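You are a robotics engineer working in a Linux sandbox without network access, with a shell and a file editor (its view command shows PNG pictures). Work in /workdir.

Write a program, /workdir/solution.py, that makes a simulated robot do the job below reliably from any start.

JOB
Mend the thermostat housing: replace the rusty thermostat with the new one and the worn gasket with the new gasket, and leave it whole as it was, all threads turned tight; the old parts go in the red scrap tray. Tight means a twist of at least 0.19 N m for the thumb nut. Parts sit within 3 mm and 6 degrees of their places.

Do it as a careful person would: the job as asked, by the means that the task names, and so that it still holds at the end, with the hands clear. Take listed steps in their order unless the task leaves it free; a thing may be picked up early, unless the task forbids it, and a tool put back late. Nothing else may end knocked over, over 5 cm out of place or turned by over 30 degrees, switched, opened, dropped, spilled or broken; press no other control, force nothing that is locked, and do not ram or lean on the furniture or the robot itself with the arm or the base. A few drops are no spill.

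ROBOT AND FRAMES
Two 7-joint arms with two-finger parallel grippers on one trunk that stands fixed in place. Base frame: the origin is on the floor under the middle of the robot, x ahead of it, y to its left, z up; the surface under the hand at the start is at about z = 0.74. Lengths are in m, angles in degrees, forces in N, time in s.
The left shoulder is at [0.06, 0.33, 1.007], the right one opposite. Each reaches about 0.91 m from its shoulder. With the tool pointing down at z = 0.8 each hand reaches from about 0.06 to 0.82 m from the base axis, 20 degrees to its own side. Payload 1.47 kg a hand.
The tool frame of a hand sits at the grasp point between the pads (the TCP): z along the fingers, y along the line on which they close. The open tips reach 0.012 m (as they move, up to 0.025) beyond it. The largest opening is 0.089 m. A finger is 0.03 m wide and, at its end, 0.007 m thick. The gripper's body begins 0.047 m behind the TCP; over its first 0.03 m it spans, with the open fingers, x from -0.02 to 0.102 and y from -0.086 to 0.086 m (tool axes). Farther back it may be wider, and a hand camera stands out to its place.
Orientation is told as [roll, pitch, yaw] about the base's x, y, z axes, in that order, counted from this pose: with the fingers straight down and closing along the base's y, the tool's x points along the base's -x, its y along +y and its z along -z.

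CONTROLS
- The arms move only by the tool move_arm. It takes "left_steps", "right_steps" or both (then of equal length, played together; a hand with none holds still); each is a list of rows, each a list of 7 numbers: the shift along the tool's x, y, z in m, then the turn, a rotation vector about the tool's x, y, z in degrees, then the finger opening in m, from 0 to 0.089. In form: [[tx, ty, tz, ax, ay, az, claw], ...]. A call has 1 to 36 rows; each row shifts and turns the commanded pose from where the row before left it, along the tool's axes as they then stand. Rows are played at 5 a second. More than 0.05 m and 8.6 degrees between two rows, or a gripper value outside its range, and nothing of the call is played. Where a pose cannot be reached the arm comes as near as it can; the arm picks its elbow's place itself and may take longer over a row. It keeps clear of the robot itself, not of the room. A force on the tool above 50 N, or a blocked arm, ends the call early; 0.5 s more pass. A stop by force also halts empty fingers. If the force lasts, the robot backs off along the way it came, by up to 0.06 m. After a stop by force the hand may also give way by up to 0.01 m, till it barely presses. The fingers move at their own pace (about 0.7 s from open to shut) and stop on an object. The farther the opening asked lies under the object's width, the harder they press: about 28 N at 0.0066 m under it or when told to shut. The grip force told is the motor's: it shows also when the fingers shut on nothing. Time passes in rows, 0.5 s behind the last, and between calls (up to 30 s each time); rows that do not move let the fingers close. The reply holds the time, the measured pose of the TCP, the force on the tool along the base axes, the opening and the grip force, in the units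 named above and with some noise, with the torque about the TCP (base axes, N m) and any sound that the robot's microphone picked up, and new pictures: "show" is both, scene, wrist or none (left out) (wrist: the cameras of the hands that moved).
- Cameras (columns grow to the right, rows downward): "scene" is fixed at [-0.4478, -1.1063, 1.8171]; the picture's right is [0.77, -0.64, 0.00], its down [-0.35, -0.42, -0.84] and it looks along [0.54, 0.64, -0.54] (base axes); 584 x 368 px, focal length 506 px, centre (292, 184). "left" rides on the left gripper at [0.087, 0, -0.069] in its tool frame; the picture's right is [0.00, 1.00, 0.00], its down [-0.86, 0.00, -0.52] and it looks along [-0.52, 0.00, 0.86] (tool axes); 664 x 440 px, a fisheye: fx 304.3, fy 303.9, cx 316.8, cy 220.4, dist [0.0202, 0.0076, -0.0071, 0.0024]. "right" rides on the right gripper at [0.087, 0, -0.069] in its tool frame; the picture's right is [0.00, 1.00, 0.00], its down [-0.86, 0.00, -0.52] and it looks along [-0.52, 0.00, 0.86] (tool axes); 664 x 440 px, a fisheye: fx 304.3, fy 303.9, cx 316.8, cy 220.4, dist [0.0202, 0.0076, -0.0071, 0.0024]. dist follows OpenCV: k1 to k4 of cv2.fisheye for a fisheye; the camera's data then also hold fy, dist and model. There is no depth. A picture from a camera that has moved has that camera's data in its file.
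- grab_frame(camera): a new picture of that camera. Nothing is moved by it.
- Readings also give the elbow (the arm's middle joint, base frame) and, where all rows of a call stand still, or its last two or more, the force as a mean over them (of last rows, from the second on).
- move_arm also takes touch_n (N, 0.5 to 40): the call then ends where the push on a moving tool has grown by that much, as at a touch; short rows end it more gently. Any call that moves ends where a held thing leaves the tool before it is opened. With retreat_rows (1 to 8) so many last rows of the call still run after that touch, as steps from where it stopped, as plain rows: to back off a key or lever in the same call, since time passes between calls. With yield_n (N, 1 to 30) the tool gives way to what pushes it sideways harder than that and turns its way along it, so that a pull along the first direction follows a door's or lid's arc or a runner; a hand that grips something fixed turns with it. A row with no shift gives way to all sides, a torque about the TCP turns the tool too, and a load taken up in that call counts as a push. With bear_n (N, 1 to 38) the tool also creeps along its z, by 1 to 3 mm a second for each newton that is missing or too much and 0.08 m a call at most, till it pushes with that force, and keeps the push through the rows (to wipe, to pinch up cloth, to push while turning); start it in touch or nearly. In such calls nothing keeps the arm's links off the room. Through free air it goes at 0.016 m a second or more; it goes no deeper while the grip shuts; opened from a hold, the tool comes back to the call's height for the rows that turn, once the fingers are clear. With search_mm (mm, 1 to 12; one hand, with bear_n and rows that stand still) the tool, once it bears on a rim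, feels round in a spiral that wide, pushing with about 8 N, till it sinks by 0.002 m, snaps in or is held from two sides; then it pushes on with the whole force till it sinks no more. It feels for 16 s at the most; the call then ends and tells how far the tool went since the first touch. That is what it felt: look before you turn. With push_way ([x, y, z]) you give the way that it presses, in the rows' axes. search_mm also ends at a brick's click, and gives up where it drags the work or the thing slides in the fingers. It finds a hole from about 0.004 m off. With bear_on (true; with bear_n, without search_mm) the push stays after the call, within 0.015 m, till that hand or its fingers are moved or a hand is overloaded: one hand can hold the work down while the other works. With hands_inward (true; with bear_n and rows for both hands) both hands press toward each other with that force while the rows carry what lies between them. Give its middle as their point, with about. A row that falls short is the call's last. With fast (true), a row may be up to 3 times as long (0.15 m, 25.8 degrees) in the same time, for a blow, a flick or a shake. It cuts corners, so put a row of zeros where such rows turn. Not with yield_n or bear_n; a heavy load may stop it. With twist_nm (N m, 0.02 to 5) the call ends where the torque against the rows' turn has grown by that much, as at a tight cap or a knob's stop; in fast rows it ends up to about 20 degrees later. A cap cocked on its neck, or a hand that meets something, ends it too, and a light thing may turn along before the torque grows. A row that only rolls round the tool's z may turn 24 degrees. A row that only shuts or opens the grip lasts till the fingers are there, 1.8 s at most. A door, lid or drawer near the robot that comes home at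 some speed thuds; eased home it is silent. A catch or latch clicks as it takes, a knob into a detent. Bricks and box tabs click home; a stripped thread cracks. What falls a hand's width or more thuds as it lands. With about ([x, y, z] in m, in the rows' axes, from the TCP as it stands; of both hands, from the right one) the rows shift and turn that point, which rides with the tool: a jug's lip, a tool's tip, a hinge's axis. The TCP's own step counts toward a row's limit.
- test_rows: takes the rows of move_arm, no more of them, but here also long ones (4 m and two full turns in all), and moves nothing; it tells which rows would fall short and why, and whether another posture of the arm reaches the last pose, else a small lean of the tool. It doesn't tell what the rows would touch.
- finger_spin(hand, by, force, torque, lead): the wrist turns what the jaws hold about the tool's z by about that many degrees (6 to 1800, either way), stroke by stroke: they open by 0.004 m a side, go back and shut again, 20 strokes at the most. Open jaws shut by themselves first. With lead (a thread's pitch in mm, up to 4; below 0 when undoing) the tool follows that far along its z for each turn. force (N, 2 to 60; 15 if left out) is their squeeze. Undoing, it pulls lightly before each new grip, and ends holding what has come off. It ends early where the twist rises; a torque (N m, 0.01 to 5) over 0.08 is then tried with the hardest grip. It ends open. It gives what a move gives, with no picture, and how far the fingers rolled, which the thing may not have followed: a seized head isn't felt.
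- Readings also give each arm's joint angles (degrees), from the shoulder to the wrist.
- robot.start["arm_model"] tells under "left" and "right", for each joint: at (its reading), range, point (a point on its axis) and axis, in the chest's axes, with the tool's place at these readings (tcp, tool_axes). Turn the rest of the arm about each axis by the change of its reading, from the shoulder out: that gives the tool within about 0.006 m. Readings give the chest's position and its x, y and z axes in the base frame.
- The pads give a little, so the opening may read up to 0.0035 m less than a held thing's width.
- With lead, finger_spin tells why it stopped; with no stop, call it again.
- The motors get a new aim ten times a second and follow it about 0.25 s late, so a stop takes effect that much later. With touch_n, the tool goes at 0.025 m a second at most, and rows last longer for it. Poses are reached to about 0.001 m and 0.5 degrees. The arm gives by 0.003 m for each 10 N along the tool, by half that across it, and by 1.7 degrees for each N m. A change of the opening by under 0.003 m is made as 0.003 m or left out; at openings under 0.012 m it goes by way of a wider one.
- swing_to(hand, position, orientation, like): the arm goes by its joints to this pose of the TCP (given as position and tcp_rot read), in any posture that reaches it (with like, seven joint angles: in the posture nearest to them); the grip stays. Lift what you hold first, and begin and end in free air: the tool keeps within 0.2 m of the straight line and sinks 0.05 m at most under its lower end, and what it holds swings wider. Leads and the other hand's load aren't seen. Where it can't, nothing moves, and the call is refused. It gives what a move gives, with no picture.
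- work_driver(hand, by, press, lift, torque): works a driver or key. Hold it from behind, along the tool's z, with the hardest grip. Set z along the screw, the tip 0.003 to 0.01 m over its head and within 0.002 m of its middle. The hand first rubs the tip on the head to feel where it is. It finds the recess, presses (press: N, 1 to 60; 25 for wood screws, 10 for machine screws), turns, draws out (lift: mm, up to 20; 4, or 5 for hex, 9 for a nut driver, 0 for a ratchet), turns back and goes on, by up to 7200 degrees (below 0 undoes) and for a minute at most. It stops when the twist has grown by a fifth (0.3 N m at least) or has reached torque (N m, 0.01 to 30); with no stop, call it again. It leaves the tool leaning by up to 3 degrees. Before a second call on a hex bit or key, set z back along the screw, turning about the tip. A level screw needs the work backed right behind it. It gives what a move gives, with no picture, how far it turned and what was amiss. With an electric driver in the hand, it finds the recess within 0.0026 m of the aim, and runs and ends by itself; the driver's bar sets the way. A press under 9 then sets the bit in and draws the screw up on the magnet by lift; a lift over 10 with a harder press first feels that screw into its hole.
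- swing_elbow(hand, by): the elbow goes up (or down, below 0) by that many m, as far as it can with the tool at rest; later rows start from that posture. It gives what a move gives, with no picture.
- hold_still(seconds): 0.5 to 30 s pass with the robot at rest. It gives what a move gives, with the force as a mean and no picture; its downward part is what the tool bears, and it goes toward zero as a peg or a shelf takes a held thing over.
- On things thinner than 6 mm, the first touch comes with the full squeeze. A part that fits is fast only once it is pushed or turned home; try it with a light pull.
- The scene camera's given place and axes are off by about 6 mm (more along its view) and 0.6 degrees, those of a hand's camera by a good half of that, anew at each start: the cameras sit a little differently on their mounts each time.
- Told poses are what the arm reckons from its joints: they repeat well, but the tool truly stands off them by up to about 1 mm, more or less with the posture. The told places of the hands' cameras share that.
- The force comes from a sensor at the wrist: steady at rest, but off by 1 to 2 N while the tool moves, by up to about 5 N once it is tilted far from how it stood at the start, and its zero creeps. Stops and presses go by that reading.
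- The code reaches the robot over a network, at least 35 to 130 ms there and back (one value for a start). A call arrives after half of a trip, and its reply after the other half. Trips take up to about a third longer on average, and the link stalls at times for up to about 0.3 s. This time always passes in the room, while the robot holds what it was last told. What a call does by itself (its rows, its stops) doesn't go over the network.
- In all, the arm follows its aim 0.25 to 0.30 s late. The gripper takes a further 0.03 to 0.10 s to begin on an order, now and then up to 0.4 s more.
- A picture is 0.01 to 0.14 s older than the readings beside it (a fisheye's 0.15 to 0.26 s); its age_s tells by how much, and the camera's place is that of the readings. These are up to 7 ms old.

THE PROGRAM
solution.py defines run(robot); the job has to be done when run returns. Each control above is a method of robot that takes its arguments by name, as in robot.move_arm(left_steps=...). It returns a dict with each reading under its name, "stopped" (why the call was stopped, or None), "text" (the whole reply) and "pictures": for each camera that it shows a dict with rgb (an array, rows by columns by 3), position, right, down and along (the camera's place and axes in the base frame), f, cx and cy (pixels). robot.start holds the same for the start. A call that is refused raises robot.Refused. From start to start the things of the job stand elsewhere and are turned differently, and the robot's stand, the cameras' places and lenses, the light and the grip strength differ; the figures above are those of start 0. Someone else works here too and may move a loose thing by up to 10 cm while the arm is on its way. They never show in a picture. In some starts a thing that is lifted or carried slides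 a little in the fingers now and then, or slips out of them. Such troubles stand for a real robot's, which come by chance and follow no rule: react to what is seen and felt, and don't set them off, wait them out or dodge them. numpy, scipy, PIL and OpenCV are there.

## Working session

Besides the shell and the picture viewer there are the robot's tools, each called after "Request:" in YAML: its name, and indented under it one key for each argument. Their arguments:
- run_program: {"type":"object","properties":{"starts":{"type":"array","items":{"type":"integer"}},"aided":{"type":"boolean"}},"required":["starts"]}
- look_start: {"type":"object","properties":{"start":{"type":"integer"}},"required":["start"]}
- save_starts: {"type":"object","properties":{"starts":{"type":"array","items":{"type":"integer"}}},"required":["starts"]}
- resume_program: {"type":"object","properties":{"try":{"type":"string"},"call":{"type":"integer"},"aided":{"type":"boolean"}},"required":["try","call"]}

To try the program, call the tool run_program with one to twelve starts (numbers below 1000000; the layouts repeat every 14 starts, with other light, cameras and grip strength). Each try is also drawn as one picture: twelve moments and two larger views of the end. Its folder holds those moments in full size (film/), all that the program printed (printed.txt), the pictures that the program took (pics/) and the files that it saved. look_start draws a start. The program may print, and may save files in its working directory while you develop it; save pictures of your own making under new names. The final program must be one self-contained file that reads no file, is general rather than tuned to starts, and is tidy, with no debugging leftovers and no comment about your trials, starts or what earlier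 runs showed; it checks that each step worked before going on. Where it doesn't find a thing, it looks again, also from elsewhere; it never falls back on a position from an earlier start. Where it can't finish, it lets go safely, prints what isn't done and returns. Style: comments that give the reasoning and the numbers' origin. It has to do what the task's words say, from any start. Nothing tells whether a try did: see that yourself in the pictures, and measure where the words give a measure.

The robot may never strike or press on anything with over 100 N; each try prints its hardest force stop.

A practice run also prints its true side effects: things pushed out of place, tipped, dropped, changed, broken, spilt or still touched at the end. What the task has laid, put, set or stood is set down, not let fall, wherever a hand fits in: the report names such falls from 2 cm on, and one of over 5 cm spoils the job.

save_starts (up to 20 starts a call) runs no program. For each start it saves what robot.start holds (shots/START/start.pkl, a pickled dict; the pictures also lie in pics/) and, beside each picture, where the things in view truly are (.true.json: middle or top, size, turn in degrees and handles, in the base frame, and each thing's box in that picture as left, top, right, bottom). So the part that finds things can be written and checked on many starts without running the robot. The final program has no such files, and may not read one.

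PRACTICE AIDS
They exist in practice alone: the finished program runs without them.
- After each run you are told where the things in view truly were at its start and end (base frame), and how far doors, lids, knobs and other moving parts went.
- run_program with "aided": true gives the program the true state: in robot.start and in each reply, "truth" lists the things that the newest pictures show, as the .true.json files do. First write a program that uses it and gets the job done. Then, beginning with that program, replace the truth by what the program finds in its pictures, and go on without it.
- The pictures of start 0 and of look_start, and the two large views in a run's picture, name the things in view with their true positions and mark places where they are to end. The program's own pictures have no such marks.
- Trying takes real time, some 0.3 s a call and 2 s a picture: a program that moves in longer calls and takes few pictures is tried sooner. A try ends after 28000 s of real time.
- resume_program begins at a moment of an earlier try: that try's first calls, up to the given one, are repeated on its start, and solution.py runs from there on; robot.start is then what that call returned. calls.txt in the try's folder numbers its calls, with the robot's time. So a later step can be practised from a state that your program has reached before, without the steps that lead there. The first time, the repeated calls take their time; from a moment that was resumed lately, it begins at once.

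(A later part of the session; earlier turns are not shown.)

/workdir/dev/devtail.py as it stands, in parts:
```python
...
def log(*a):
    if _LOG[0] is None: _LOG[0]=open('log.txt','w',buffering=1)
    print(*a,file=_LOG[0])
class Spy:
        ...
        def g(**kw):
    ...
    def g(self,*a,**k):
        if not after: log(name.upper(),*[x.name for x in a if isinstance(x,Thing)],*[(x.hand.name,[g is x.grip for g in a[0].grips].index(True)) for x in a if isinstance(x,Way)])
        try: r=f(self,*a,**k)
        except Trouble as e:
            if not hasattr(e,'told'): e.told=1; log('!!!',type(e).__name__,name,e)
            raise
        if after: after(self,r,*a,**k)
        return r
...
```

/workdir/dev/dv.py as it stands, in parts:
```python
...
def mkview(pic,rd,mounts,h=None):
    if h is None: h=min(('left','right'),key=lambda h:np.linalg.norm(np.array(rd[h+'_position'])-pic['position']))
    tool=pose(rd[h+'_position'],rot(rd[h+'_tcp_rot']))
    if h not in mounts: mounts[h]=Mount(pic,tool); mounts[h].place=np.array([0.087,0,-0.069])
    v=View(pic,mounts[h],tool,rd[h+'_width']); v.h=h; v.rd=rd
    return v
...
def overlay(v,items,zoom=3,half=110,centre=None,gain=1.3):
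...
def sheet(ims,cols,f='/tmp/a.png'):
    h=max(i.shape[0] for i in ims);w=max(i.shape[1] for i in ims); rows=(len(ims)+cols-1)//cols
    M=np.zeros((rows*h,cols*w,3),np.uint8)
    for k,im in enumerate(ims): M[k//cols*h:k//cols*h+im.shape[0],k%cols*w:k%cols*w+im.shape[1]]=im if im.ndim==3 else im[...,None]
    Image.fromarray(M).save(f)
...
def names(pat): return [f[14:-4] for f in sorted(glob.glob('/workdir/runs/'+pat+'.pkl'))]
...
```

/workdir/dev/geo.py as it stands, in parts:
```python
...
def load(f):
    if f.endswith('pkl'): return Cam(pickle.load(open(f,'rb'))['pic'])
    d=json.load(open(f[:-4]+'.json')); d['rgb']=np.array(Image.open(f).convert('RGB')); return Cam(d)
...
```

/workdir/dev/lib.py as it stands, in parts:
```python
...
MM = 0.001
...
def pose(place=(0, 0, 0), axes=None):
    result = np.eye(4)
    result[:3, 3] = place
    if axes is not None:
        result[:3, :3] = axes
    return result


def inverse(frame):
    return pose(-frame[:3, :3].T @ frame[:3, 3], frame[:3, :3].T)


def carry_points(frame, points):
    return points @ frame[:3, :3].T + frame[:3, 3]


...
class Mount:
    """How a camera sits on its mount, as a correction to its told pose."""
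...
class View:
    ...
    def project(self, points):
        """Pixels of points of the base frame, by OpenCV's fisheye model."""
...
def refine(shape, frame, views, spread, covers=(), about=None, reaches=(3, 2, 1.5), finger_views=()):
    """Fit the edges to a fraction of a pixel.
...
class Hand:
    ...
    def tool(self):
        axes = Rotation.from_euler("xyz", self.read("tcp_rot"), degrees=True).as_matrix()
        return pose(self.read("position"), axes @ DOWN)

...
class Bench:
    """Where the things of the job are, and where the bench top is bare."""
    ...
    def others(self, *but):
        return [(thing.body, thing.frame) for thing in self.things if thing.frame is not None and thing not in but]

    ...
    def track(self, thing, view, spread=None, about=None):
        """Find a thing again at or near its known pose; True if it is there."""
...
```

```bash
cd /workdir; cat > dev/lg.sh <<'E'
#!/bin/bash
# summary of a log: only headings, fits and stops
grep -E "^[A-Z!]|fit |held|study|TEXT|STOP" /workdir/runs/$1/log.txt | sed -E 's/ rot\[[^]]*\]//; s/ a\[[^]]*\]//; s/STOP stopped in row ([0-9]+) \((left|right) hand\)?/STOP r\1/; s/ +/ /g; s/\[ /[/g; s/truth-est/T/' | cut -c1-${2:-150}
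E
chmod +x dev/lg.sh; dev/lg.sh 015_start0 | sed -n '20,150p'
```

```text
SET_DOWN right thumb nut
 fit right thumb nut q0.69 l0.88 s0.78 [488.3 29.3 808.9] yaw -149.7 tilt 4.5 | T [1.7 0.7 2.1] yaw 118 tilt 0
 held [-0.6 -0.1 44.6] [0.5 4.5 0. ] nominal [0. 0. 43.]
 117 240.6 l 10r d[1.1 -0.1 14. ] touch_n=2.5 -> [494. 31.8 783.7] w25.9 F[0. -0.3 -0.1] T0.01 J7 59 STOP r9: the force on the tool changed by as much
 fit right thumb nut q0.79 l0.72 s0.75 [491.2 29.8 754.8] yaw -150.0 tilt 0.0 | T [-0.2 0.2 1.2] yaw 118 tilt 0
PICK water outlet ('left', 0)
 fit water outlet q0.52 l0.39 s0.45 [648. 120. 854.9] yaw -0.1 tilt 0.0 | T [2. 0. 0.1] yaw 0 tilt 0
SET_DOWN water outlet
 fit water outlet q0.66 l0.66 s0.66 [431.7 130.2 842.3] yaw 15.0 tilt 0.5 | T [1.3 0.8 0.7] yaw 15 tilt 0
 held [4. -0.1 64.7] [-0.1 0.5 -0. ] nominal [3. 0. 65.]
 137 274.1 l 10r d[0.1 0. 14. ] touch_n=2.5 -> [433.8 130.8 805.3] w33.9 F[-0.2 -0.2 -2.1] T0.01 J7 -135 STOP r7: the force on the tool changed by as 
 fit water outlet q0.52 l0.68 s0.59 [433.2 130.6 786.9] yaw 14.9 tilt 0.0 | T [1.8 0.4 0.1] yaw 15 tilt 0
PICK worn gasket ('left', 0)
 fit worn gasket q0.71 l0.54 s0.62 [645.3 119.3 810.3] yaw 0.1 tilt 0.7 | T [-0.3 0.7 -0.3] yaw 0 tilt 0
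SET_DOWN worn gasket scrap tray
 fit worn gasket q0.74 l0.62 s0.68 [580.6 391.7 804. ] yaw 29.7 tilt 1.1 | T [-0.6 0.3 0. ] yaw 30 tilt 0
 held [52.4 -0.1 27.2] [-0.3 -1.2 -0.1] nominal [51.5 -0. 26. ]
 fit scrap tray q0.80 l0.78 s0.79 [568.3 418.9 751.5] yaw 119.9 tilt 0.0 | T [-1.3 0.1 0.5] yaw 30 tilt 0
 157 306.0 l 10r d[-0.3 0.1 14. ] touch_n=2.5 -> [536.6 368.4 771. ] w17.8 F[-0.1 -0.3 0.8] T0.01 J7 26 STOP r8: the force on the tool changed by as m
 fit worn gasket q0.65 l0.40 s0.51 [582.2 394.7 750.7] yaw 29.4 tilt 0.4 | T [-0.2 -0.7 -0.7] yaw 30 tilt 0
PICK rusty thermostat ('left', 0)
 fit rusty thermostat q0.48 l0.47 s0.47 [644.8 120.8 797.2] yaw 179.1 tilt 0.0 | T [0.2 -0.8 0.8] yaw 0 tilt 0
SET_DOWN rusty thermostat scrap tray
 fit rusty thermostat q0.79 l0.70 s0.74 [531.6 480.5 825. ] yaw -119.2 tilt 0.8 | T [1.4 -0.5 -2. ] yaw 60 tilt 0
 held [2.1 -0. 57.6] [0.1 0.8 -0.9] nominal [0. 0. 60.]
 fit scrap tray q0.79 l0.82 s0.81 [567.3 419.5 751.5] yaw 120.0 tilt 0.0 | T [-0.3 -0.5 0.5] yaw 30 tilt 0
 176 337.6 l 10r d[0.2 -0. 14. ] touch_n=2.5 -> [533.6 479.4 803.7] w11.9 F[0. -0.4 0.2] T0.01 J7 131 STOP r7: the force on the tool changed by as muc
 fit rusty thermostat q0.74 l0.54 s0.63 [534.3 479.8 767.8] yaw -121.1 tilt 0.0 | T [-0.3 -0.8 -0.8] yaw 59 tilt 0
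PICK new thermostat ('left', 0)
 fit new thermostat q0.87 l0.68 s0.77 [438.8 -57.2 762.9] yaw 88.1 tilt 0.0 | T [0.2 0.2 0.1] yaw 268 tilt 0
INSERT new thermostat
 fit new thermostat q0.85 l0.53 s0.67 [645.2 119.1 869.1] yaw 179.6 tilt 0.9 | T [-0.2 0.9 0.9] yaw 0 tilt 0
 held [-1.1 0.1 60.2] [0. -0.8 0. ] nominal [0. 0. 60.]
LINE_UP new thermostat
 fit new thermostat q0.82 l0.36 s0.54 [645.1 119.7 807.3] yaw -179.8 tilt 0.7 | T [-0.1 0.3 0.7] yaw 0 tilt 1
 held [-0.4 0.5 59.6] [-0.4 -0.2 -0.4] nominal [0. 0. 60.]
 fit housing q0.74 l0.45 s0.57 [645. 120. 782.9] yaw -0.1 tilt 0.0 | T [-63. 274. -32.9] yaw 30 tilt 0
 196 371.4 l 10r d[0. 0.1 12. ] touch_n=3 -> [645.2 120.2 833.8] w11.9 F[-0.1 -0.1 0. ] T0.01 J7 109 STOP r10: the force on the tool changed by as muc
 fit new thermostat q0.86 l0.58 s0.71 [645.1 120.1 796.6] yaw 179.6 tilt 0.0 | T [-0.1 -0.1 1.4] yaw 0 tilt 0
PICK new gasket ('right', 0)
PARK
 study right [1.98 0.26 0.89 0.04 0.15 -0.32] [645.4 120.3 782.6] yaw 0.1 tilt 0.0 | T [-63.4 273.7 -32.6] yaw 30 tilt 0
 fit new gasket q0.89 l0.97 s0.93 [487. -345.4 745.8] yaw 120.2 tilt 0.5 | T [-0. 0.4 0.2] yaw -60 tilt 0
INSERT new gasket
 fit new gasket q0.75 l0.96 s0.85 [645.9 120.3 851.6] yaw -0.3 tilt 1.2 | T [0.1 -0.3 0.4] yaw 180 tilt 1
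 held [52.2 0.2 26.7] [0.1 -1.2 0.3] nominal [51.5 -0. 26. ]
LINE_UP new gasket
 fit new gasket q0.73 l0.97 s0.84 [644.4 119.6 836.5] yaw -0.3 tilt 0.1 | T [-0.4 0.4 -0.5] yaw 180 tilt 0
 held [52.1 0.2 26.7] [0.3 -1.2 0.3] nominal [51.5 -0. 26. ]
 fit housing q0.52 l0.63 s0.57 [644.9 120.2 782.7] yaw 0.1 tilt 0.0 | T [-62.9 273.8 -32.7] yaw 30 tilt 0
 222 425.9 r 26r d[-0.6 -0.2 30. ] touch_n=3 -> [592.5 120.3 830.4] w17.8 F[-0.3 -0.1 -0.2] T0.01 J7 40 STOP r24: the force on the tool changed by as 
 fit new gasket q0.82 l0.96 s0.89 [644.7 119.6 810.4] yaw -0.3 tilt 0.7 | T [0.3 0.4 -0.4] yaw 180 tilt 0
PICK water outlet ('left', 0)
PARK
 fit water outlet q0.53 l0.68 s0.60 [433.1 130.6 786.5] yaw 14.9 tilt 0.0 | T [1.9 0.4 0.5] yaw 15 tilt 0
INSERT water outlet
 fit water outlet q0.93 l0.88 s0.91 [648.4 120.3 893.9] yaw 0.2 tilt 0.7 | T [1.6 0.7 0.1] yaw 0 tilt 0
 held [3.3 -0.1 63.4] [-0.1 0.6 -0.3] nominal [3. 0. 65.]
LINE_UP water outlet
 fit water outlet q0.92 l0.84 s0.88 [648.2 120.5 877.5] yaw 0.3 tilt 0.4 | T [1.8 0.5 0.5] yaw 0 tilt 1
 held [3.2 0.2 63.3] [-0.3 0.6 -0.5] nominal [3. 0. 65.]
 fit housing q0.88 l0.47 s0.64 [645.1 120.5 782.9] yaw -0.1 tilt 0.0 | T [-63.1 273.5 -32.9] yaw 30 tilt 0
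 245 464.1 l 22r d[0.3 0.2 26. ] touch_n=3 -> [647.9 121.2 872.6] w33.9 F[-0.6 -0.2 -1.3] T0.02 J7 -160 STOP r20: the force on the tool changed by as 
 fit water outlet q0.64 l0.44 s0.53 [647.7 120.7 854.5] yaw -0.1 tilt 0.0 | T [2.3 0.3 0.5] yaw 0 tilt 0
PICK left thumb nut ('left', 0)
 fit left thumb nut q0.81 l0.66 s0.73 [480.1 239.7 754.6] yaw 60.0 tilt 0.0 | T [-0.1 0.3 1.4] yaw 124 tilt 0
SCREW_ON left thumb nut
 fit left thumb nut q0.64 l0.78 s0.70 [645.8 173.9 861.7] yaw -45.2 tilt 0.6 | T [-0.8 1.1 1.3] yaw 19 tilt 0
 held [0.1 0.2 42.8] [-0.2 0.6 -0. ] nominal [0. 0. 43.]
LINE_UP left thumb nut
 fit left thumb nut q0.66 l0.74 s0.70 [645.2 174.4 847.1] yaw -45.2 tilt 0.4 | T [-0.2 0.6 0.9] yaw 19 tilt 1
 held [0.4 0.1 42.4] [0. 0.9 0. ] nominal [0. 0. 43.]
 fit housing q0.79 l0.40 s0.56 [644.9 120.2 783. ] yaw -0.1 tilt 0.0 | T [-62.9 273.8 -33. ] yaw 30 tilt 0
 269 501.6 l 10r d[0.2 -0. 10. ] touch_n=3 -> [644.8 174.1 867.9] w25.9 F[0. -0.4 0.4] T0.01 J7 148 STOP r6: the force on the tool changed by as much 
RUN_DOWN left thumb nut
 299 574.7 l 13r d[0. 0. 1.] twist_nm=0.2 -> [644.2 175. 865.3] w25.5 F[2.3 -0.6 0.4] T-0.07 J7 -30 STOP r10: the torque grew by the amount asked; the
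TIGHTEN left thumb nut
PICK right thumb nut ('left', 0)
 fit right thumb nut q0.73 l0.64 s0.68 [491. 29.5 754.7] yaw -75.0 tilt 0.0 | T [-0. 0.5 1.3] yaw 118 tilt 0
SCREW_ON right thumb nut
 fit right thumb nut q0.71 l0.87 s0.78 [644.8 66.3 861.4] yaw -60.1 tilt 0.8 | T [0.2 0.7 1.6] yaw 132 tilt 0
 held [0.3 -0.2 42.8] [0.7 0.4 0. ] nominal [0. 0. 43.]
LINE_UP right thumb nut
 fit right thumb nut q0.72 l0.79 s0.76 [644.9 66.1 846.8] yaw -60.1 tilt 0.1 | T [0.1 0.9 1.2] yaw 132 tilt 1
 held [0.2 -0.2 42.5] [0.9 0.2 0. ] nominal [0. 0. 43.]
 fit housing q0.90 l0.47 s0.65 [645.4 120. 783. ] yaw -0.2 tilt 0.0 | T [-63.4 274. -33. ] yaw 30 tilt 0
 335 622.9 l 10r d[0. -0.2 10. ] touch_n=3 -> [645. 65.8 867.9] w25.5 F[0. -0.8 0.3] T0.02 J7 144 STOP r6: the force on the tool changed by as much as
RUN_DOWN right thumb nut
 365 695.2 l 13r d[0. 0. 1.] twist_nm=0.2 -> [644.5 66.4 865.3] w25.5 F[-0.2 2.4 1.5] T-0.10 J7 -25 STOP r10: the torque grew by the amount asked; the
TIGHTEN right thumb nut
PARK
END real 930 cpu 21
```

```bash
cd /workdir; c() { sed -E 's/ rot\[[^]]*\]//; s/STOP stopped in row ([0-9]+) \((left|right) hand\)?/STOP r\1/; s/ +/ /g; s/\[ /[/g; s/truth-est/T/' | cut -c1-${1:-150}; }; grep -A12 -E "^ +(267|297) " runs/015_start0/log.txt | c 130; echo; tail -75 runs/015_start6/log.txt | head -50 | c 130
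```

```text
 267 498.9 l 2r d[0.2 -0.3 0.4] a[-0.1 0. -0.1] -> [645. 174.4 871.9] w25.5 F[0. -0.2 0.1] T0.01 J7 148 
 268 499.9 l 2r d[0. 0. 0.] a[0. 0. 0.] -> [645. 174.4 872.1] w25.5 F[-0.1 -0.5 0. ] m0.0 T0.01 J7 148 
 269 501.6 l 10r d[0.2 -0. 10. ] a[0. 0. 0.] touch_n=3 -> [644.8 174.1 867.9] w25.9 F[0. -0.4 0.4] T0.01 J7 148 STOP r6: the force
 270 509.2 l 35r d[1. 0.3 -2.2] a[4. 0. 232.] -> [644.8 174. 867.2] w25.9 F[3.7 -2. -5.5] m-5.3 T0.03 J7 -67 
 271 509.9 l 1r d[0. 0. 3.] a[0. 0. 0.] -> [644.8 174. 867.2] w25.9 F[1.4 -1. -1.4] T-0.01 J7 -67 
RUN_DOWN left thumb nut
 272 510.9 l 1r d[0. 0. 0.] a[0. 0. 0.] -> [644.9 174. 868.2] w34.3 F[-0.1 -0.4 0.3] m-0.1 T0.01 J7 -67 
 273 514.3 l 14r d[-0.1 0.1 0.5] a[-0. 1. -225.] -> [644.2 174.5 867.7] w34.3 F[-0.1 -0.3 0.5] m0.4 T0.01 J7 142 
 274 515.5 l 1r d[0. 0. 0.] a[0. 0. 0.] -> [644.6 174.8 867.8] w25.9 F[-0.2 -0.1 0.7] m0.6 T0.01 J7 142 
 275 518.8 l 13r d[0. 0. 1.] a[0. 0. 300.3] twist_nm=0.2 -> [644.4 173.9 866.6] w25.9 F[-1. -0.4 0.4] T0.03 J7 -136 
 276 519.8 l 1r d[0. 0. 0.] a[0. 0. 0.] -> [644.4 173.9 866.7] w34.3 F[-0.3 -0.4 0.1] m0.2 T0.01 J7 -137 
 277 523.8 l 17r d[-0. 0. -1.] a[0. 0. -294.6] -> [644.3 173.8 866.9] w34.3 F[-0.3 -0.4 0.2] m0.2 T0.02 J7 137 
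 278 525.0 l 1r d[0. 0. 0.] a[0. 0. 0.] -> [644.9 174.2 867. ] w25.5 F[-0.3 -0.3 0.7] m0.3 T0.02 J7 137 
--
 297 570.7 l 17r d[-0. 0. -1.] a[0. 0. -294.1] -> [644.6 174.1 865.5] w33.6 F[-0.1 -0.5 0.6] m0.4 T0.01 J7 136 
 298 572.3 l 1r d[0. 0. 0.] a[0. 0. 0.] -> [644.8 174.2 865.6] w25.5 F[0. -0.3 0.4] m0.6 T0.03 J7 136 
 299 574.7 l 13r d[0. 0. 1.] a[0. 0. 294.2] twist_nm=0.2 -> [644.2 175. 865.3] w25.5 F[2.3 -0.6 0.4] T-0.07 J7 -30 STOP r10: the t
TIGHTEN left thumb nut
 300 575.7 l 1r d[0. 0. 0.] a[0. 0. 0.] -> [644.2 174.9 865.2] w33.6 F[-0.4 -0.6 0.5] m0.4 T0.02 J7 -30 
 301 578.7 l 12r d[1.3 -0.4 -1.2] a[-0.3 -0. -188.4] -> [645.2 173.6 865.9] w33.6 F[-0.4 -0.8 0.6] m0.3 T0.01 J7 144 
 302 579.7 l 1r d[0. 0. 0.] a[0. 0. 0.] -> [645.3 173.6 865.9] w25.9 F[-0.3 -0.6 0.4] m0.4 T0.02 J7 144 
 303 580.9 l 3r d[0. 0. 0.] a[0. 0. 4.] -> [645.3 173.6 865.9] w25.9 F[-0.7 -0.8 0.5] m0.5 T0.08 J7 141 
 304 582.0 l 3r d[0. 0. 0.] a[0. 0. 4.] -> [645.2 173.6 865.9] w25.9 F[-0.3 -0.7 0.3] m0.4 T0.11 J7 137 
 305 583.2 l 3r d[0. 0. 0.] a[0. 0. 4.] -> [645.2 173.6 865.9] w25.9 F[-0.3 -0.6 0.5] m0.5 T0.18 J7 133 
 306 584.4 l 3r d[0. 0. 0.] a[0. 0. 4.] -> [645.2 173.5 865.9] w25.9 F[-0.6 -0.7 0.3] m0.4 T0.21 J7 130 
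 307 585.6 l 3r d[0. 0. 0.] a[0. 0. 4.] -> [645.1 173.5 865.9] w25.9 F[-0.4 -0.6 0.1] m0.3 T0.15 J7 126 
 308 586.8 l 3r d[0. 0. 0.] a[0. 0. 4.] -> [645.1 173.5 865.9] w25.5 F[-0.3 -0.6 0.6] m0.4 T0.18 J7 122 

 432 801.3 l 1r d[0. 0. 0.] a[0. 0. 0.] -> [645. 116.4 865.3] w26.0 F[-3.5 0.3 1.3] m1.0 T0.01 J7 137 
 433 803.8 l 13r d[0. 0. 1.] a[0. 0. 294.7] twist_nm=0.2 -> [644.9 116.4 864.8] w25.6 F[-1.1 -0.6 0.3] T-0.11 J7 -34 STOP r10: the
TIGHTEN right thumb nut
 434 804.8 l 1r d[0. 0. 0.] a[0. 0. 0.] -> [645. 116.4 864.9] w33.5 F[-0.9 0.1 0.4] m0.3 T0.01 J7 -34 
 435 807.9 l 12r d[-0.5 -0.1 -1.3] a[0.2 -0. -191.8] -> [644.9 117.2 866.4] w33.5 F[-0.7 0. 0.4] m0.3 T0.01 J7 144 
 436 808.9 l 1r d[0. 0. 0.] a[0. 0. 0.] -> [644.5 116.8 866.5] w26.0 F[-2.3 -0.6 0.6] m0.5 T-0.04 J7 144 
 437 810.1 l 3r d[0. 0. 0.] a[0. 0. 4.] -> [644.5 116.9 866.5] w26.0 F[-0.9 -0.1 0.3] m0.4 T0.14 J7 140 
 438 811.4 l 3r d[0. 0. 0.] a[0. 0. 4.] -> [644.5 116.9 866.4] w25.6 F[-1. 0.2 0.5] m0.4 T0.14 J7 137 
 439 812.6 l 3r d[0. 0. 0.] a[0. 0. 4.] -> [644.5 117. 866.4] w25.6 F[-0.8 0.2 0.1] m0.2 T0.19 J7 133 
 440 813.8 l 3r d[0. 0. 0.] a[0. 0. 4.] -> [644.6 117. 866.4] w25.6 F[0.7 -0.2 0.3] m0.4 T0.25 J7 130 
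 441 815.0 l 3r d[0. 0. 0.] a[0. 0. 4.] -> [644.6 117.1 866.4] w25.6 F[-1. 0.1 0.2] m0.3 T0.27 J7 126 
 442 816.3 l 3r d[0. 0. 0.] a[0. 0. 4.] -> [644.6 117.5 866.4] w26.0 F[-1.9 1.1 1. ] m0.3 T0.16 J7 122 
 443 817.5 l 3r d[0. 0. 0.] a[0. 0. 4.] -> [644.7 117.3 866.5] w26.0 F[-0.1 0.2 0.3] m0.4 T0.23 J7 118 
 444 818.7 l 3r d[0. 0. 0.] a[0. 0. 4.] -> [644.7 117.4 866.5] w26.0 F[-0.6 0.4 0.4] m0.3 T0.13 J7 114 
 445 820.0 l 3r d[0. 0. 0.] a[0. 0. 4.] -> [644.8 117.5 866.5] w25.6 F[-0.5 0.2 0.2] m0.3 T0.15 J7 111 
 446 821.2 l 3r d[0. 0. 0.] a[0. 0. 4.] -> [644.8 117.5 866.5] w25.6 F[-1. 0.5 0.9] m0.4 T0.18 J7 107 
 447 822.4 l 3r d[0. 0. 0.] a[0. 0. 4.] -> [644.9 117.7 866.5] w25.6 F[-1.1 0.7 0.9] m0.4 T0.24 J7 104 
 448 823.7 l 3r d[0. 0. 0.] a[0. 0. 4.] -> [645. 117.3 866.5] w26.0 F[-1. 0.6 0.6] m0.5 T0.22 J7 100 
 449 824.9 l 3r d[0. 0. 0.] a[0. 0. 4.] -> [645. 117.2 866.5] w26.0 F[-1.8 0.1 0.8] m0.5 T0.22 J7 96 
 450 826.1 l 3r d[0. 0. 0.] a[0. 0. 4.] -> [645.2 117.6 866.5] w26.0 F[-0.4 0.3 0.2] m0.3 T0.15 J7 92 
 451 827.4 l 3r d[0. 0. 0.] a[0. 0. 4.] -> [645.2 117.5 866.5] w25.6 F[2. 0.1 0.3] m0.3 T0.21 J7 88 
 452 828.6 l 3r d[0. 0. 0.] a[0. 0. 4.] -> [645.2 117.5 866.5] w25.6 F[1.9 0.1 0.3] m0.3 T0.23 J7 85 
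 453 829.8 l 3r d[0. 0. 0.] a[0. 0. 4.] -> [646. 117.7 866.6] w25.6 F[1.8 0.7 0.2] m0.2 T0.24 J7 81 
 454 831.1 l 3r d[0. 0. 0.] a[0. 0. 4.] -> [645.6 116.9 866.6] w26.0 F[2. 1.2 0.3] m0.3 T0.20 J7 77 
 455 832.3 l 3r d[0. 0. 0.] a[0. 0. 4.] -> [645.1 116.4 866.5] w26.0 F[-2. 0.1 0.8] m0.4 T0.21 J7 74 
 456 833.5 l 3r d[0. 0. 0.] a[0. 0. 4.] -> [645.3 116.7 866.5] w25.6 F[0.5 -1.9 0.2] m0.2 T0.13 J7 70 
 457 834.8 l 3r d[0. 0. 0.] a[0. 0. 4.] -> [645.6 116.9 866.5] w25.6 F[2.2 -1.1 0.2] m0.2 T0.19 J7 66 
 458 836.0 l 3r d[0. 0. 0.] a[0. 0. 4.] -> [645.5 116.8 866.6] w25.6 F[2.1 -0.9 0.3] m0.3 T0.22 J7 62 
 459 837.2 l 3r d[0. 0. 0.] a[0. 0. 4.] -> [645.2 116.4 866.5] w26.0 F[1.2 -0.4 1. ] m0.3 T0.24 J7 58 
 460 838.5 l 3r d[0. 0. 0.] a[0. 0. 4.] -> [645.3 116.4 866.5] w26.0 F[0. -1.4 0.9] m0.4 T0.25 J7 55 
 461 839.7 l 3r d[0. 0. 0.] a[0. 0. 4.] -> [645.3 116.4 866.5] w26.0 F[2.6 -1.9 0.4] m0.4 T0.16 J7 52 
 462 840.9 l 3r d[0. 0. 0.] a[0. 0. 4.] -> [645.3 116.4 866.5] w25.6 F[0.7 -2.1 0.6] m0.5 T0.10 J7 48 
 463 842.1 l 3r d[0. 0. 0.] a[0. 0. 4.] -> [645.4 116.4 866.6] w25.6 F[2. -1.4 0.2] m0.2 T0.23 J7 44 
 464 843.4 l 3r d[0. 0. 0.] a[0. 0. 4.] -> [645.1 116.3 866.7] w25.6 F[1.1 -2.6 0.3] m0.4 T0.26 J7 41 
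 465 844.6 l 3r d[0. 0. 0.] a[0. 0. 4.] -> [645.3 116.3 866.7] w26.0 F[2.8 -3.7 0.4] m0.2 T0.19 J7 37 
 466 845.9 l 3r d[0. 0. 0.] a[0. 0. 4.] -> [645.2 116.2 866.7] w26.0 F[0. -2.2 0.4] m0.3 T0.27 J7 33 
!!! Trouble tighten the right thumb nut does not get tight
Traceback (most recent call last):
 File "solution.py", line 1560, in run
 try: _run(SPY)
 ~~~~^^^^^
 File "solution.py", line 1498, in run
 Job(robot).mend()
 ~~~~~~~~~~~~~~~^^
 File "solution.py", line 1493, in mend
 self.install(part)
 ~~~~~~~~~~~~^^^^^^
 File "solution.py", line 1482, in install
 self.bring(part, lambda: [part.alike(bench.seat_of(part))],
 ~~~~~~~~~~^^^^^^^^^^^^^^^^^^^^^^^^^^^^^^^^^^^^^^^^^^^^^^^^^
```

```bash
cd /workdir; dev/lg.sh 015_start1 | grep -A14 "PICK rusty"; dev/lg.sh 015_start13 | grep -A75 "PICK new therm" | grep -v "fit housing\|LINE_UP"; grep -h TEXT runs/015_*/log.txt | sort | uniq -c
```

```text
PICK rusty thermostat ('left', 0)
 fit rusty thermostat q0.52 l0.32 s0.41 [595.1 -31.6 797.1] yaw -0.7 tilt 0.1 | T [-0.1 1.6 0.9] yaw 0 tilt 0
 fit rusty thermostat q0.21 l0.20 s0.20 [455.2 -164.7 763.3] yaw -10.6 tilt 0.0 | T [139.8 134.7 34.7] yaw 0 tilt 0
!!! Mishap pick the rusty thermostat is not where it was
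FREE_HAND
FIND rusty thermostat
 fit rusty thermostat q0.33 l0.35 s0.34 [588.8 -195.4 763.2] yaw 78.5 tilt 0.0 | T [6.2 165.4 34.8] yaw 0 tilt 0
 fit rusty thermostat q0.30 l0.35 s0.32 [581.6 -203.7 763.2] yaw 125.7 tilt 0.0 | T [13.4 173.7 34.8] yaw 0 tilt 0
 fit rusty thermostat q0.39 l0.38 s0.38 [576. -311.3 763.2] yaw 92.2 tilt 0.0 | T [19. 281.3 34.8] yaw 0 tilt 0
 fit rusty thermostat q0.38 l0.47 s0.42 [568.6 -203. 763.2] yaw 143.5 tilt 0.0 | T [26.4 173. 34.8] yaw 0 tilt 0
PARK
 fit rusty thermostat q0.32 l0.31 s0.31 [583.8 -276.8 763.3] yaw -177.7 tilt 0.0 | T [11.2 246.8 34.7] yaw 0 tilt 0
PARK
 fit rusty thermostat q0.34 l0.20 s0.26 [633.4 271.3 763.2] yaw 22.5 tilt 0.0 | T [-38.4 -301.3 34.8] yaw 0 tilt 0
PARK
PICK new thermostat ('left', 0)
 fit new thermostat q0.89 l0.71 s0.79 [501.5 -191.7 763.3] yaw -67.3 tilt 0.0 | T [-0.5 -0.3 -0.3] yaw -67 tilt 0
INSERT new thermostat
 fit new thermostat q0.88 l0.48 s0.65 [645.9 -30.8 870.4] yaw -0.2 tilt 3.9 | T [-0.9 1.8 -1.4] yaw 0 tilt 1
 held [2.9 -1. 58.6] [1. 3.7 0.1] nominal [0. 0. 60.]
 fit new thermostat q0.86 l0.37 s0.56 [645.8 -29.4 804.1] yaw -0.3 tilt 0.3 | T [-0.8 1.4 -0.1] yaw 0 tilt 4
 held [2.7 -1.1 59.4] [1.3 3.9 0.4] nominal [0. 0. 60.]
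 208 406.7 l 10r d[0.8 -0.3 12. ] touch_n=3 -> [645.9 -30.7 836. ] w12.0 F[0.5 0.6 0.7] T0.00 J7 -57 STOP r8: the force on the tool changed by as much
 fit new thermostat q0.83 l0.36 s0.54 [645.4 -28.9 805.3] yaw -0.2 tilt 0.3 | T [-0.4 0.9 -0.3] yaw 0 tilt 4
 held [2.4 -1. 59.5] [1.1 3.6 0.4] nominal [0. 0. 60.]
 213 413.0 l 10r d[0.7 -0.2 12. ] touch_n=3 -> [646.3 -30.8 835.6] w12.0 F[0.2 1. 0.5] T0.00 J7 -57 STOP r8: the force on the tool changed by as much 
 fit new thermostat q0.82 l0.36 s0.54 [645.3 -29. 805.7] yaw 0.1 tilt 0.2 | T [-0.3 1. -0.7] yaw 1 tilt 4
 held [2.2 -1.1 59.4] [1.3 3.3 0.5] nominal [0. 0. 60.]
 219 420.3 l 11r d[0.7 -0.2 12. ] touch_n=3 -> [646.3 -30.7 835.7] w12.0 F[0.1 0.5 0.6] T-0.01 J7 -57 STOP r8: the force on the tool changed by as muc
 fit new thermostat q0.83 l0.37 s0.55 [646.6 -29.1 805.9] yaw 0.1 tilt 0.1 | T [-0.6 1.1 0.1] yaw 1 tilt 4
 held [2.4 -1. 59.4] [1. 3.4 0.6] nominal [0. 0. 60.]
 224 426.4 l 10r d[0.7 -0.2 12. ] touch_n=3 -> [645.9 -30.2 835.5] w12.0 F[0.4 0.5 0.4] T0.00 J7 -57 STOP r8: the force on the tool changed by as much
 fit new thermostat q0.82 l0.36 s0.55 [645.7 -28.5 805.9] yaw 0.2 tilt 0.3 | T [-0.7 0.5 0.1] yaw 1 tilt 4
 held [2.5 -1. 59.3] [1.2 3.7 0.4] nominal [0. 0. 60.]
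 231 434.9 l 11r d[0.7 -0.3 12. ] touch_n=3 -> [645.1 -30.6 835.8] w12.0 F[0.6 0.9 0.4] T0.01 J7 -56 STOP r7: the force on the tool changed by as much
 fit new thermostat q0.82 l0.35 s0.54 [643.9 -29. 805.9] yaw 0.1 tilt 0.6 | T [-0.9 1. 0.1] yaw 1 tilt 4
 held [2.4 -0.5 59.3] [0.9 3.5 0.4] nominal [0. 0. 60.]
 238 443.1 l 10r d[0.8 -0.2 12. ] touch_n=3 -> [646.4 -31.4 835.9] w12.0 F[0.7 0.5 0.7] T0.01 J7 -56 STOP r7: the force on the tool changed by as much
 fit new thermostat q0.83 l0.36 s0.55 [645.5 -29.8 805.7] yaw 0.5 tilt 0.2 | T [-0.5 0.8 -0.7] yaw 1 tilt 4
 held [2.7 -0.5 59.3] [0.7 3.7 0. ] nominal [0. 0. 60.]
 245 451.0 l 11r d[0.8 -0.2 12. ] touch_n=3 -> [647.6 -30.7 837.4] w12.0 F[-0.4 1.1 0.3] T0.00 J7 -57 STOP r6: the force on the tool changed by as muc
 fit new thermostat q0.82 l0.35 s0.53 [646.9 -29.1 806.2] yaw -0.3 tilt 0.5 | T [0.1 1.1 -0.2] yaw 0 tilt 4
 held [2.5 -0.5 59. ] [0.5 3.6 0.4] nominal [0. 0. 60.]
 252 459.2 l 11r d[0.8 -0.1 12. ] touch_n=3 -> [645.5 -29.7 836. ] w12.0 F[0.4 0.2 0. ] T0.01 J7 -57 STOP r8: the force on the tool changed by as much
 fit new thermostat q0.85 l0.35 s0.54 [645.6 -27.5 805.3] yaw -0.5 tilt 0.8 | T [-0.6 0.5 -0.3] yaw 0 tilt 4
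 held [2. -0.6 59.3] [0.7 3. 0.6] nominal [0. 0. 60.]
 259 467.3 l 11r d[0.6 -0.2 12. ] touch_n=3 -> [644.6 -28.9 836.4] w12.0 F[0.6 0.7 0.6] T-0.02 J7 -56 STOP r7: the force on the tool changed by as muc
 fit new thermostat q0.82 l0.36 s0.54 [643.9 -27.7 805.7] yaw 0.1 tilt 0.7 | T [-0.9 0.7 -0.7] yaw 1 tilt 3
 held [2.5 -0.3 59.2] [0.4 3.5 0.7] nominal [0. 0. 60.]
 265 474.6 l 11r d[0.7 -0.2 12. ] touch_n=3 -> [644.4 -30.3 836. ] w12.0 F[2.1 0.5 0.4] T0.01 J7 -56 STOP r8: the force on the tool changed by as much
 fit new thermostat q0.82 l0.34 s0.53 [643.4 -28.7 806. ] yaw 0.5 tilt 0.3 | T [-0.4 0.7 0. ] yaw 1 tilt 4
 held [2.3 -0.5 59.2] [0.7 3.2 0.2] nominal [0. 0. 60.]
 270 480.8 l 11r d[0.7 -0.1 12. ] touch_n=3 -> [645.2 -31.8 835.5] w12.0 F[0.4 0.9 0.7] T0.01 J7 -56 STOP r8: the force on the tool changed by as much
 fit new thermostat q0.83 l0.35 s0.54 [644.6 -30.4 805.5] yaw -0.0 tilt 0.3 | T [-0.6 0.4 -0.5] yaw 0 tilt 3
 held [2.2 -0.5 59.3] [0.8 3.2 0.2] nominal [0. 0. 60.]
 277 488.9 l 10r d[0.6 -0.1 12. ] touch_n=3 -> [646.4 -31.7 835.6] w12.0 F[0.3 0.7 0.2] T-0.01 J7 -57 STOP r7: the force on the tool changed by as muc
!!! Mishap insert it does not go in
FREE_HAND
SET_DOWN new thermostat
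 279 491.5 l swing_to -> [569.3 -33.7 855.1] w2.5 F[0.3 1.4 1.3] T-0.02 J7 -68 STOP stopped (left hand): the held thing left the tool; the commanded p
!!! Mishap set_down it slipped out of the fingers
FIND new thermostat
 fit new thermostat q0.24 l0.21 s0.22 [536.8 -64.7 763.3] yaw -15.6 tilt 0.0 | T [2.2 2.7 0.7] yaw -2 tilt 129
 fit new thermostat q0.45 l0.31 s0.38 [678.9 -425. 763.2] yaw 73.8 tilt 0.0 | T [-139.9 363. 0.8] yaw -2 tilt 129
 fit new thermostat q0.32 l0.28 s0.30 [619.5 -280.4 763.2] yaw 82.3 tilt 0.0 | T [-80.5 218.4 0.8] yaw -2 tilt 129
 fit new thermostat q0.35 l0.30 s0.33 [637. -202.8 763.2] yaw 137.7 tilt 0.0 | T [-98. 140.8 0.8] yaw -2 tilt 129
PARK
```

```bash
cd /workdir/dev; cat >> dv.py <<'E'
def lj(f):
    """a picture of a job run, with its calibrated mount and the frames known then"""
    d=pickle.load(open('/workdir/runs/'+f+'.pkl','rb')); h='left' if f[-1]=='l' else 'right'
    m=Mount.__new__(Mount); m.place,m.change=d['mount']; v=mkview(d['pic'],d['rd'],{h:m},h); v.truth=d['truth']; v.name=f; v.frames=d['frames']; v.held=d['held']; return v
def benchof(v):
    b=Bench()
    for t in b.things: t.frame=v.frames.get(t.name)
    b.by={t.name:t for t in b.things}; return b
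E
cat > t19.py <<'E'
from dv import *
for st in(0,1,6,13):
    print(st,[(v.held[0][-6:],v.rd[v.h+'_gripper_force']) for v in map(lj,names(f'015_start{st}/*')) if v.held][:14:2])
ims=[]
for n in('015_start13/201l','015_start13/205l','015_start0/189l'):
    try: v=lj(n)
    except Exception as e: print(names(n[:-3]+'*')); continue
    b=benchof(v); p=b.by[v.held[0]]; g=p.grips[0]; nom=v.tool@inverse(g.flat)
    ims.append(overlay(v,[(p.shape,nom)],zoom=3,half=95))
sheet(ims,3)
E
python3 t19.py; grep -B1 -A1 "fit new thermostat" ../runs/015_start13/log.txt | grep show | head -4 | cut -c1-30; grep -B1 -A1 "fit new thermostat" ../runs/015_start0/log.txt | grep show | cut -c1-30
```

```text
0 [('mb nut', 25.1), ('outlet', 27.9), ('mostat', 24.7), ('mostat', 24.4), ('gasket', 27.1), ('outlet', 25.7), ('mb nut', 25.3)]
1 [('mb nut', 22.6), ('outlet', 24.9)]
6 [('mb nut', 24.1), ('outlet', 25.4), ('mostat', 24.1), ('mostat', 24.0), ('mostat', 24.6), ('mostat', 24.6), ('gasket', 23.7)]
13 [('mb nut', 25.0), ('outlet', 27.5), ('mostat', 28.2), ('mostat', 25.0), ('mostat', 24.9), ('mostat', 24.1), ('mostat', 24.5)]
['015_start13/200l', '015_start13/203l', '015_start13/210l', '015_start13/215l', '015_start13/221l', '015_start13/226l', '015_start13/233l', '015_start13/240l', '015_start13/247l', '015_start13/254l', '015_start13/261l', '015_start13/267l', '015_start13/272l', '015_start13/282l', '015_start13/284l', '015_start13/286l', '015_start13/288l', '015_start13/292r', '015_start13/294r', '015_start13/297l', '015_start13/299l']
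['015_start13/200l', '015_start13/203l', '015_start13/210l', '015_start13/215l', '015_start13/221l', '015_start13/226l', '015_start13/233l', '015_start13/240l', '015_start13/247l', '015_start13/254l', '015_start13/261l', '015_start13/267l', '015_start13/272l', '015_start13/282l', '015_start13/284l', '015_start13/286l', '015_start13/288l', '015_start13/292r', '015_start13/294r', '015_start13/297l', '015_start13/299l']
['015_start0/114l', '015_start0/120l', '015_start0/124l', '015_start0/134l', '015_start0/140l', '015_start0/143l', '015_start0/154l', '015_start0/160l', '015_start0/163l', '015_start0/173l', '015_start0/179l', '015_start0/181l', '015_start0/188l', '015_start0/191l', '015_start0/199l']
  190  378.2 l 1r d[0. 0. 0.] 
  200  394.3 l 1r d[0. 0. 0.] 
  203  400.1 l 1r d[0. 0. 0.] 
  210  408.4 l 1r d[0. 0. 0.] 
  181  346.0 l 1r d[0. 0. 0.] 
  188  359.1 l 1r d[0. 0. 0.] 
  191  364.7 l 1r d[0. 0. 0.] 
  199  376.1 l 1r d[0. 0. 0.] Traceback (most recent call last):
  File "/workdir/dev/t19.py", line 10, in <module>
    sheet(ims,3)
    ~~~~~^^^^^^^
  File "/workdir/dev/dv.py", line 36, in sheet
    h=max(i.shape[0] for i in ims);w=max(i.shape[1] for i in ims); rows=(len(ims)+cols-1)//cols
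ValueError: max() iterable argument is empty
```

```bash
cd /workdir/dev; cat > t19.py <<'E'
from dv import *
ims=[]
for n in('015_start13/200l','015_start0/188l'):
    v=lj(n); b=benchof(v); p=b.by[v.held[0]]; g=p.grips[0]; nom=v.tool@v.held[1]; c=v.project(carry_points(nom,Z*0.035))
    pads=v.tool@pose(Z*.017); sp=np.array([2*MM,.5*MM,2*MM,1,4,1]); p.frame=nom; b.track(p,v,sp,pads)
    ims+=[overlay(v,[],zoom=2.6,half=80,centre=c),overlay(v,[(p.shape,nom)],zoom=2.6,half=80,centre=c),overlay(v,[(p.shape,p.frame)],zoom=2.6,half=80,centre=c)]
    f=refine(p.shape,nom,[v],sp*.1,b.others(p),pads); print(f[1:],refine(p.shape,p.frame,[v],sp*.1,b.others(p),pads)[1:])
sheet(ims,3)
E
python3 t19.py
```

```text
(np.float64(0.6907813652539451), np.float64(0.4500159776491661)) (np.float64(0.8820497002818255), np.float64(0.47617492763302927))
(np.float64(0.8350973786415132), np.float64(0.5347639466722794)) (np.float64(0.8450424124004543), np.float64(0.5266370477478292))
```

View /tmp/a.png

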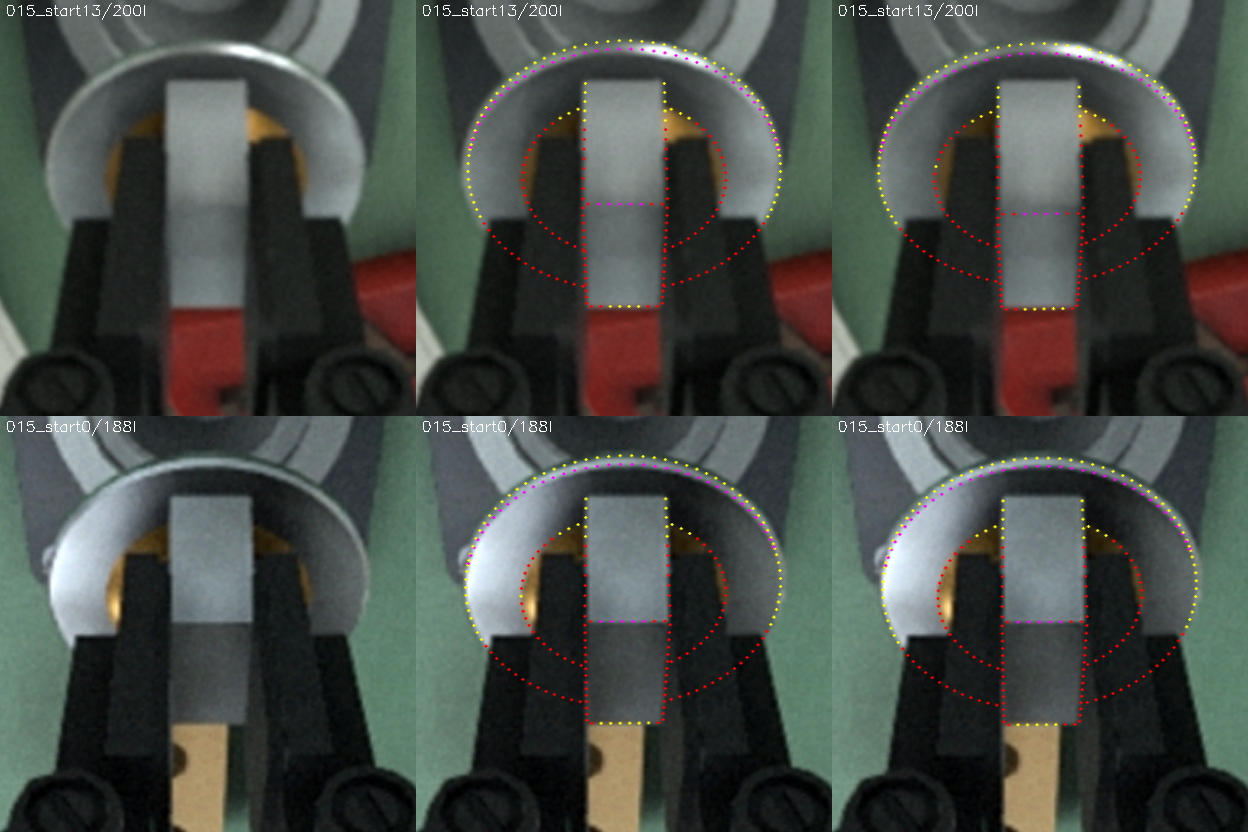

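```bash
cd /workdir; cat > solution.py <<'E'
import numpy as np
def run(robot):
    out=open('log.txt','w',buffering=1); h='left'; W=[0.0227]
    def yaw():
        r=robot.grab_frame(camera=h); t=[t for t in r['truth'] if t['name']=='thumb nut' and 'centre' in t]; t=min(t,key=lambda t:t['centre'][1]); return t['yaw'],t['centre'][2]
    def mv(rows,tag,look=True,**k):
        r=robot.move_arm(left_steps=[[*x,W[0]] for x in rows],**k)
        print(tag,'tool',r['left_tcp_rot'][2],'z',r['left_position'][2],'T',r['left_torque'][2],'g',r['left_gripper_force'],'w',r['left_width'],'nut',yaw() if look else '',(r['stopped'] or '')[:150],file=out); return r
    roll=lambda a,n=1:[[0,0,1.25e-3*a/360,0,0,a]]*n
    mv(roll(20,6),'quick')
    for i in range(26): mv(roll(3),'light')
    W[0]=0.0157; mv(roll(0),'hard')
    for i in range(6): mv(roll(3),'hard')
    for nm in(0.2,0.25,0.3,0.35): mv([[0,0,0,0,0,-2]],'back',False); mv([[0,0,0,0,0,1.5]]*12,f'twist{nm}',twist_nm=nm)
    W[0]=0.034; mv(roll(0),'open',False); mv([[0,0,0,0,0,-20]]*12,'rewind',False); W[0]=0.0; mv(roll(0),'shut')
    mv([[0,0,0,0,0,8]]*8,'8deg'); mv([[0,0,0,0,0,24]]*4,'24deg')
    for tq in(0.25,0.3,0.5):
        r=robot.finger_spin(hand=h,by=60,force=60,torque=tq,lead=1.25); print('spin',tq,yaw(),[l for l in r['text'].split('\n') if not l.startswith(('left_','right','chest'))],file=out)
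E
```

```text
(no output)
```

Request:
resume_program:
  try: "runs/015_start6"
  call: 432
  aided: true

```text
start 6: the program ran to its end; ended at 885 s after 94 calls; force stops 0; side effects: none; picture: runs/016_start6/film.png
truly, at the start (base frame, m): new thermostat middle [0.466, 0.053, 0.763], turned 147.0 degrees; new gasket middle [0.678, -0.242, 0.757], turned 103.0 degrees; water outlet middle [0.65, 0.17, 0.855], turned -90.0 degrees; thumb nut middle [0.645, 0.224, 0.834], turned -90.0 degrees; thumb nut middle [0.645, 0.116, 0.834], turned -90.0 degrees; worn gasket middle [0.645, 0.17, 0.81], turned -90.0 degrees; red scrap tray top [0.751, 0.452, 0.744], turned -121.0 degrees
truly, at the end (base frame, m): new gasket middle [0.645, 0.17, 0.81], turned 90.0 degrees; water outlet middle [0.649, 0.17, 0.855], turned -90.0 degrees; thumb nut middle [0.645, 0.116, 0.834], turned 163.0 degrees; rusty thermostat middle [0.76, 0.528, 0.767], turned -1.0 degrees; worn gasket middle [0.743, 0.424, 0.75], turned -121.0 degrees; red scrap tray top [0.751, 0.452, 0.744], turned -121.0 degrees; drilled block middle [0.625, -0.04, 0.756], turned -90.0 degrees; ribbed board middle [0.639, -0.175, 0.748], turned -77.0 degrees; thermostat leaflet middle [1.0, 0.04, 0.873], turned -106.0 degrees; red scrap tray middle [0.751, 0.452, 0.752], turned -121.0 degrees; belt pulley middle [0.517, -0.23, 0.749], turned -92.0 degrees
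```

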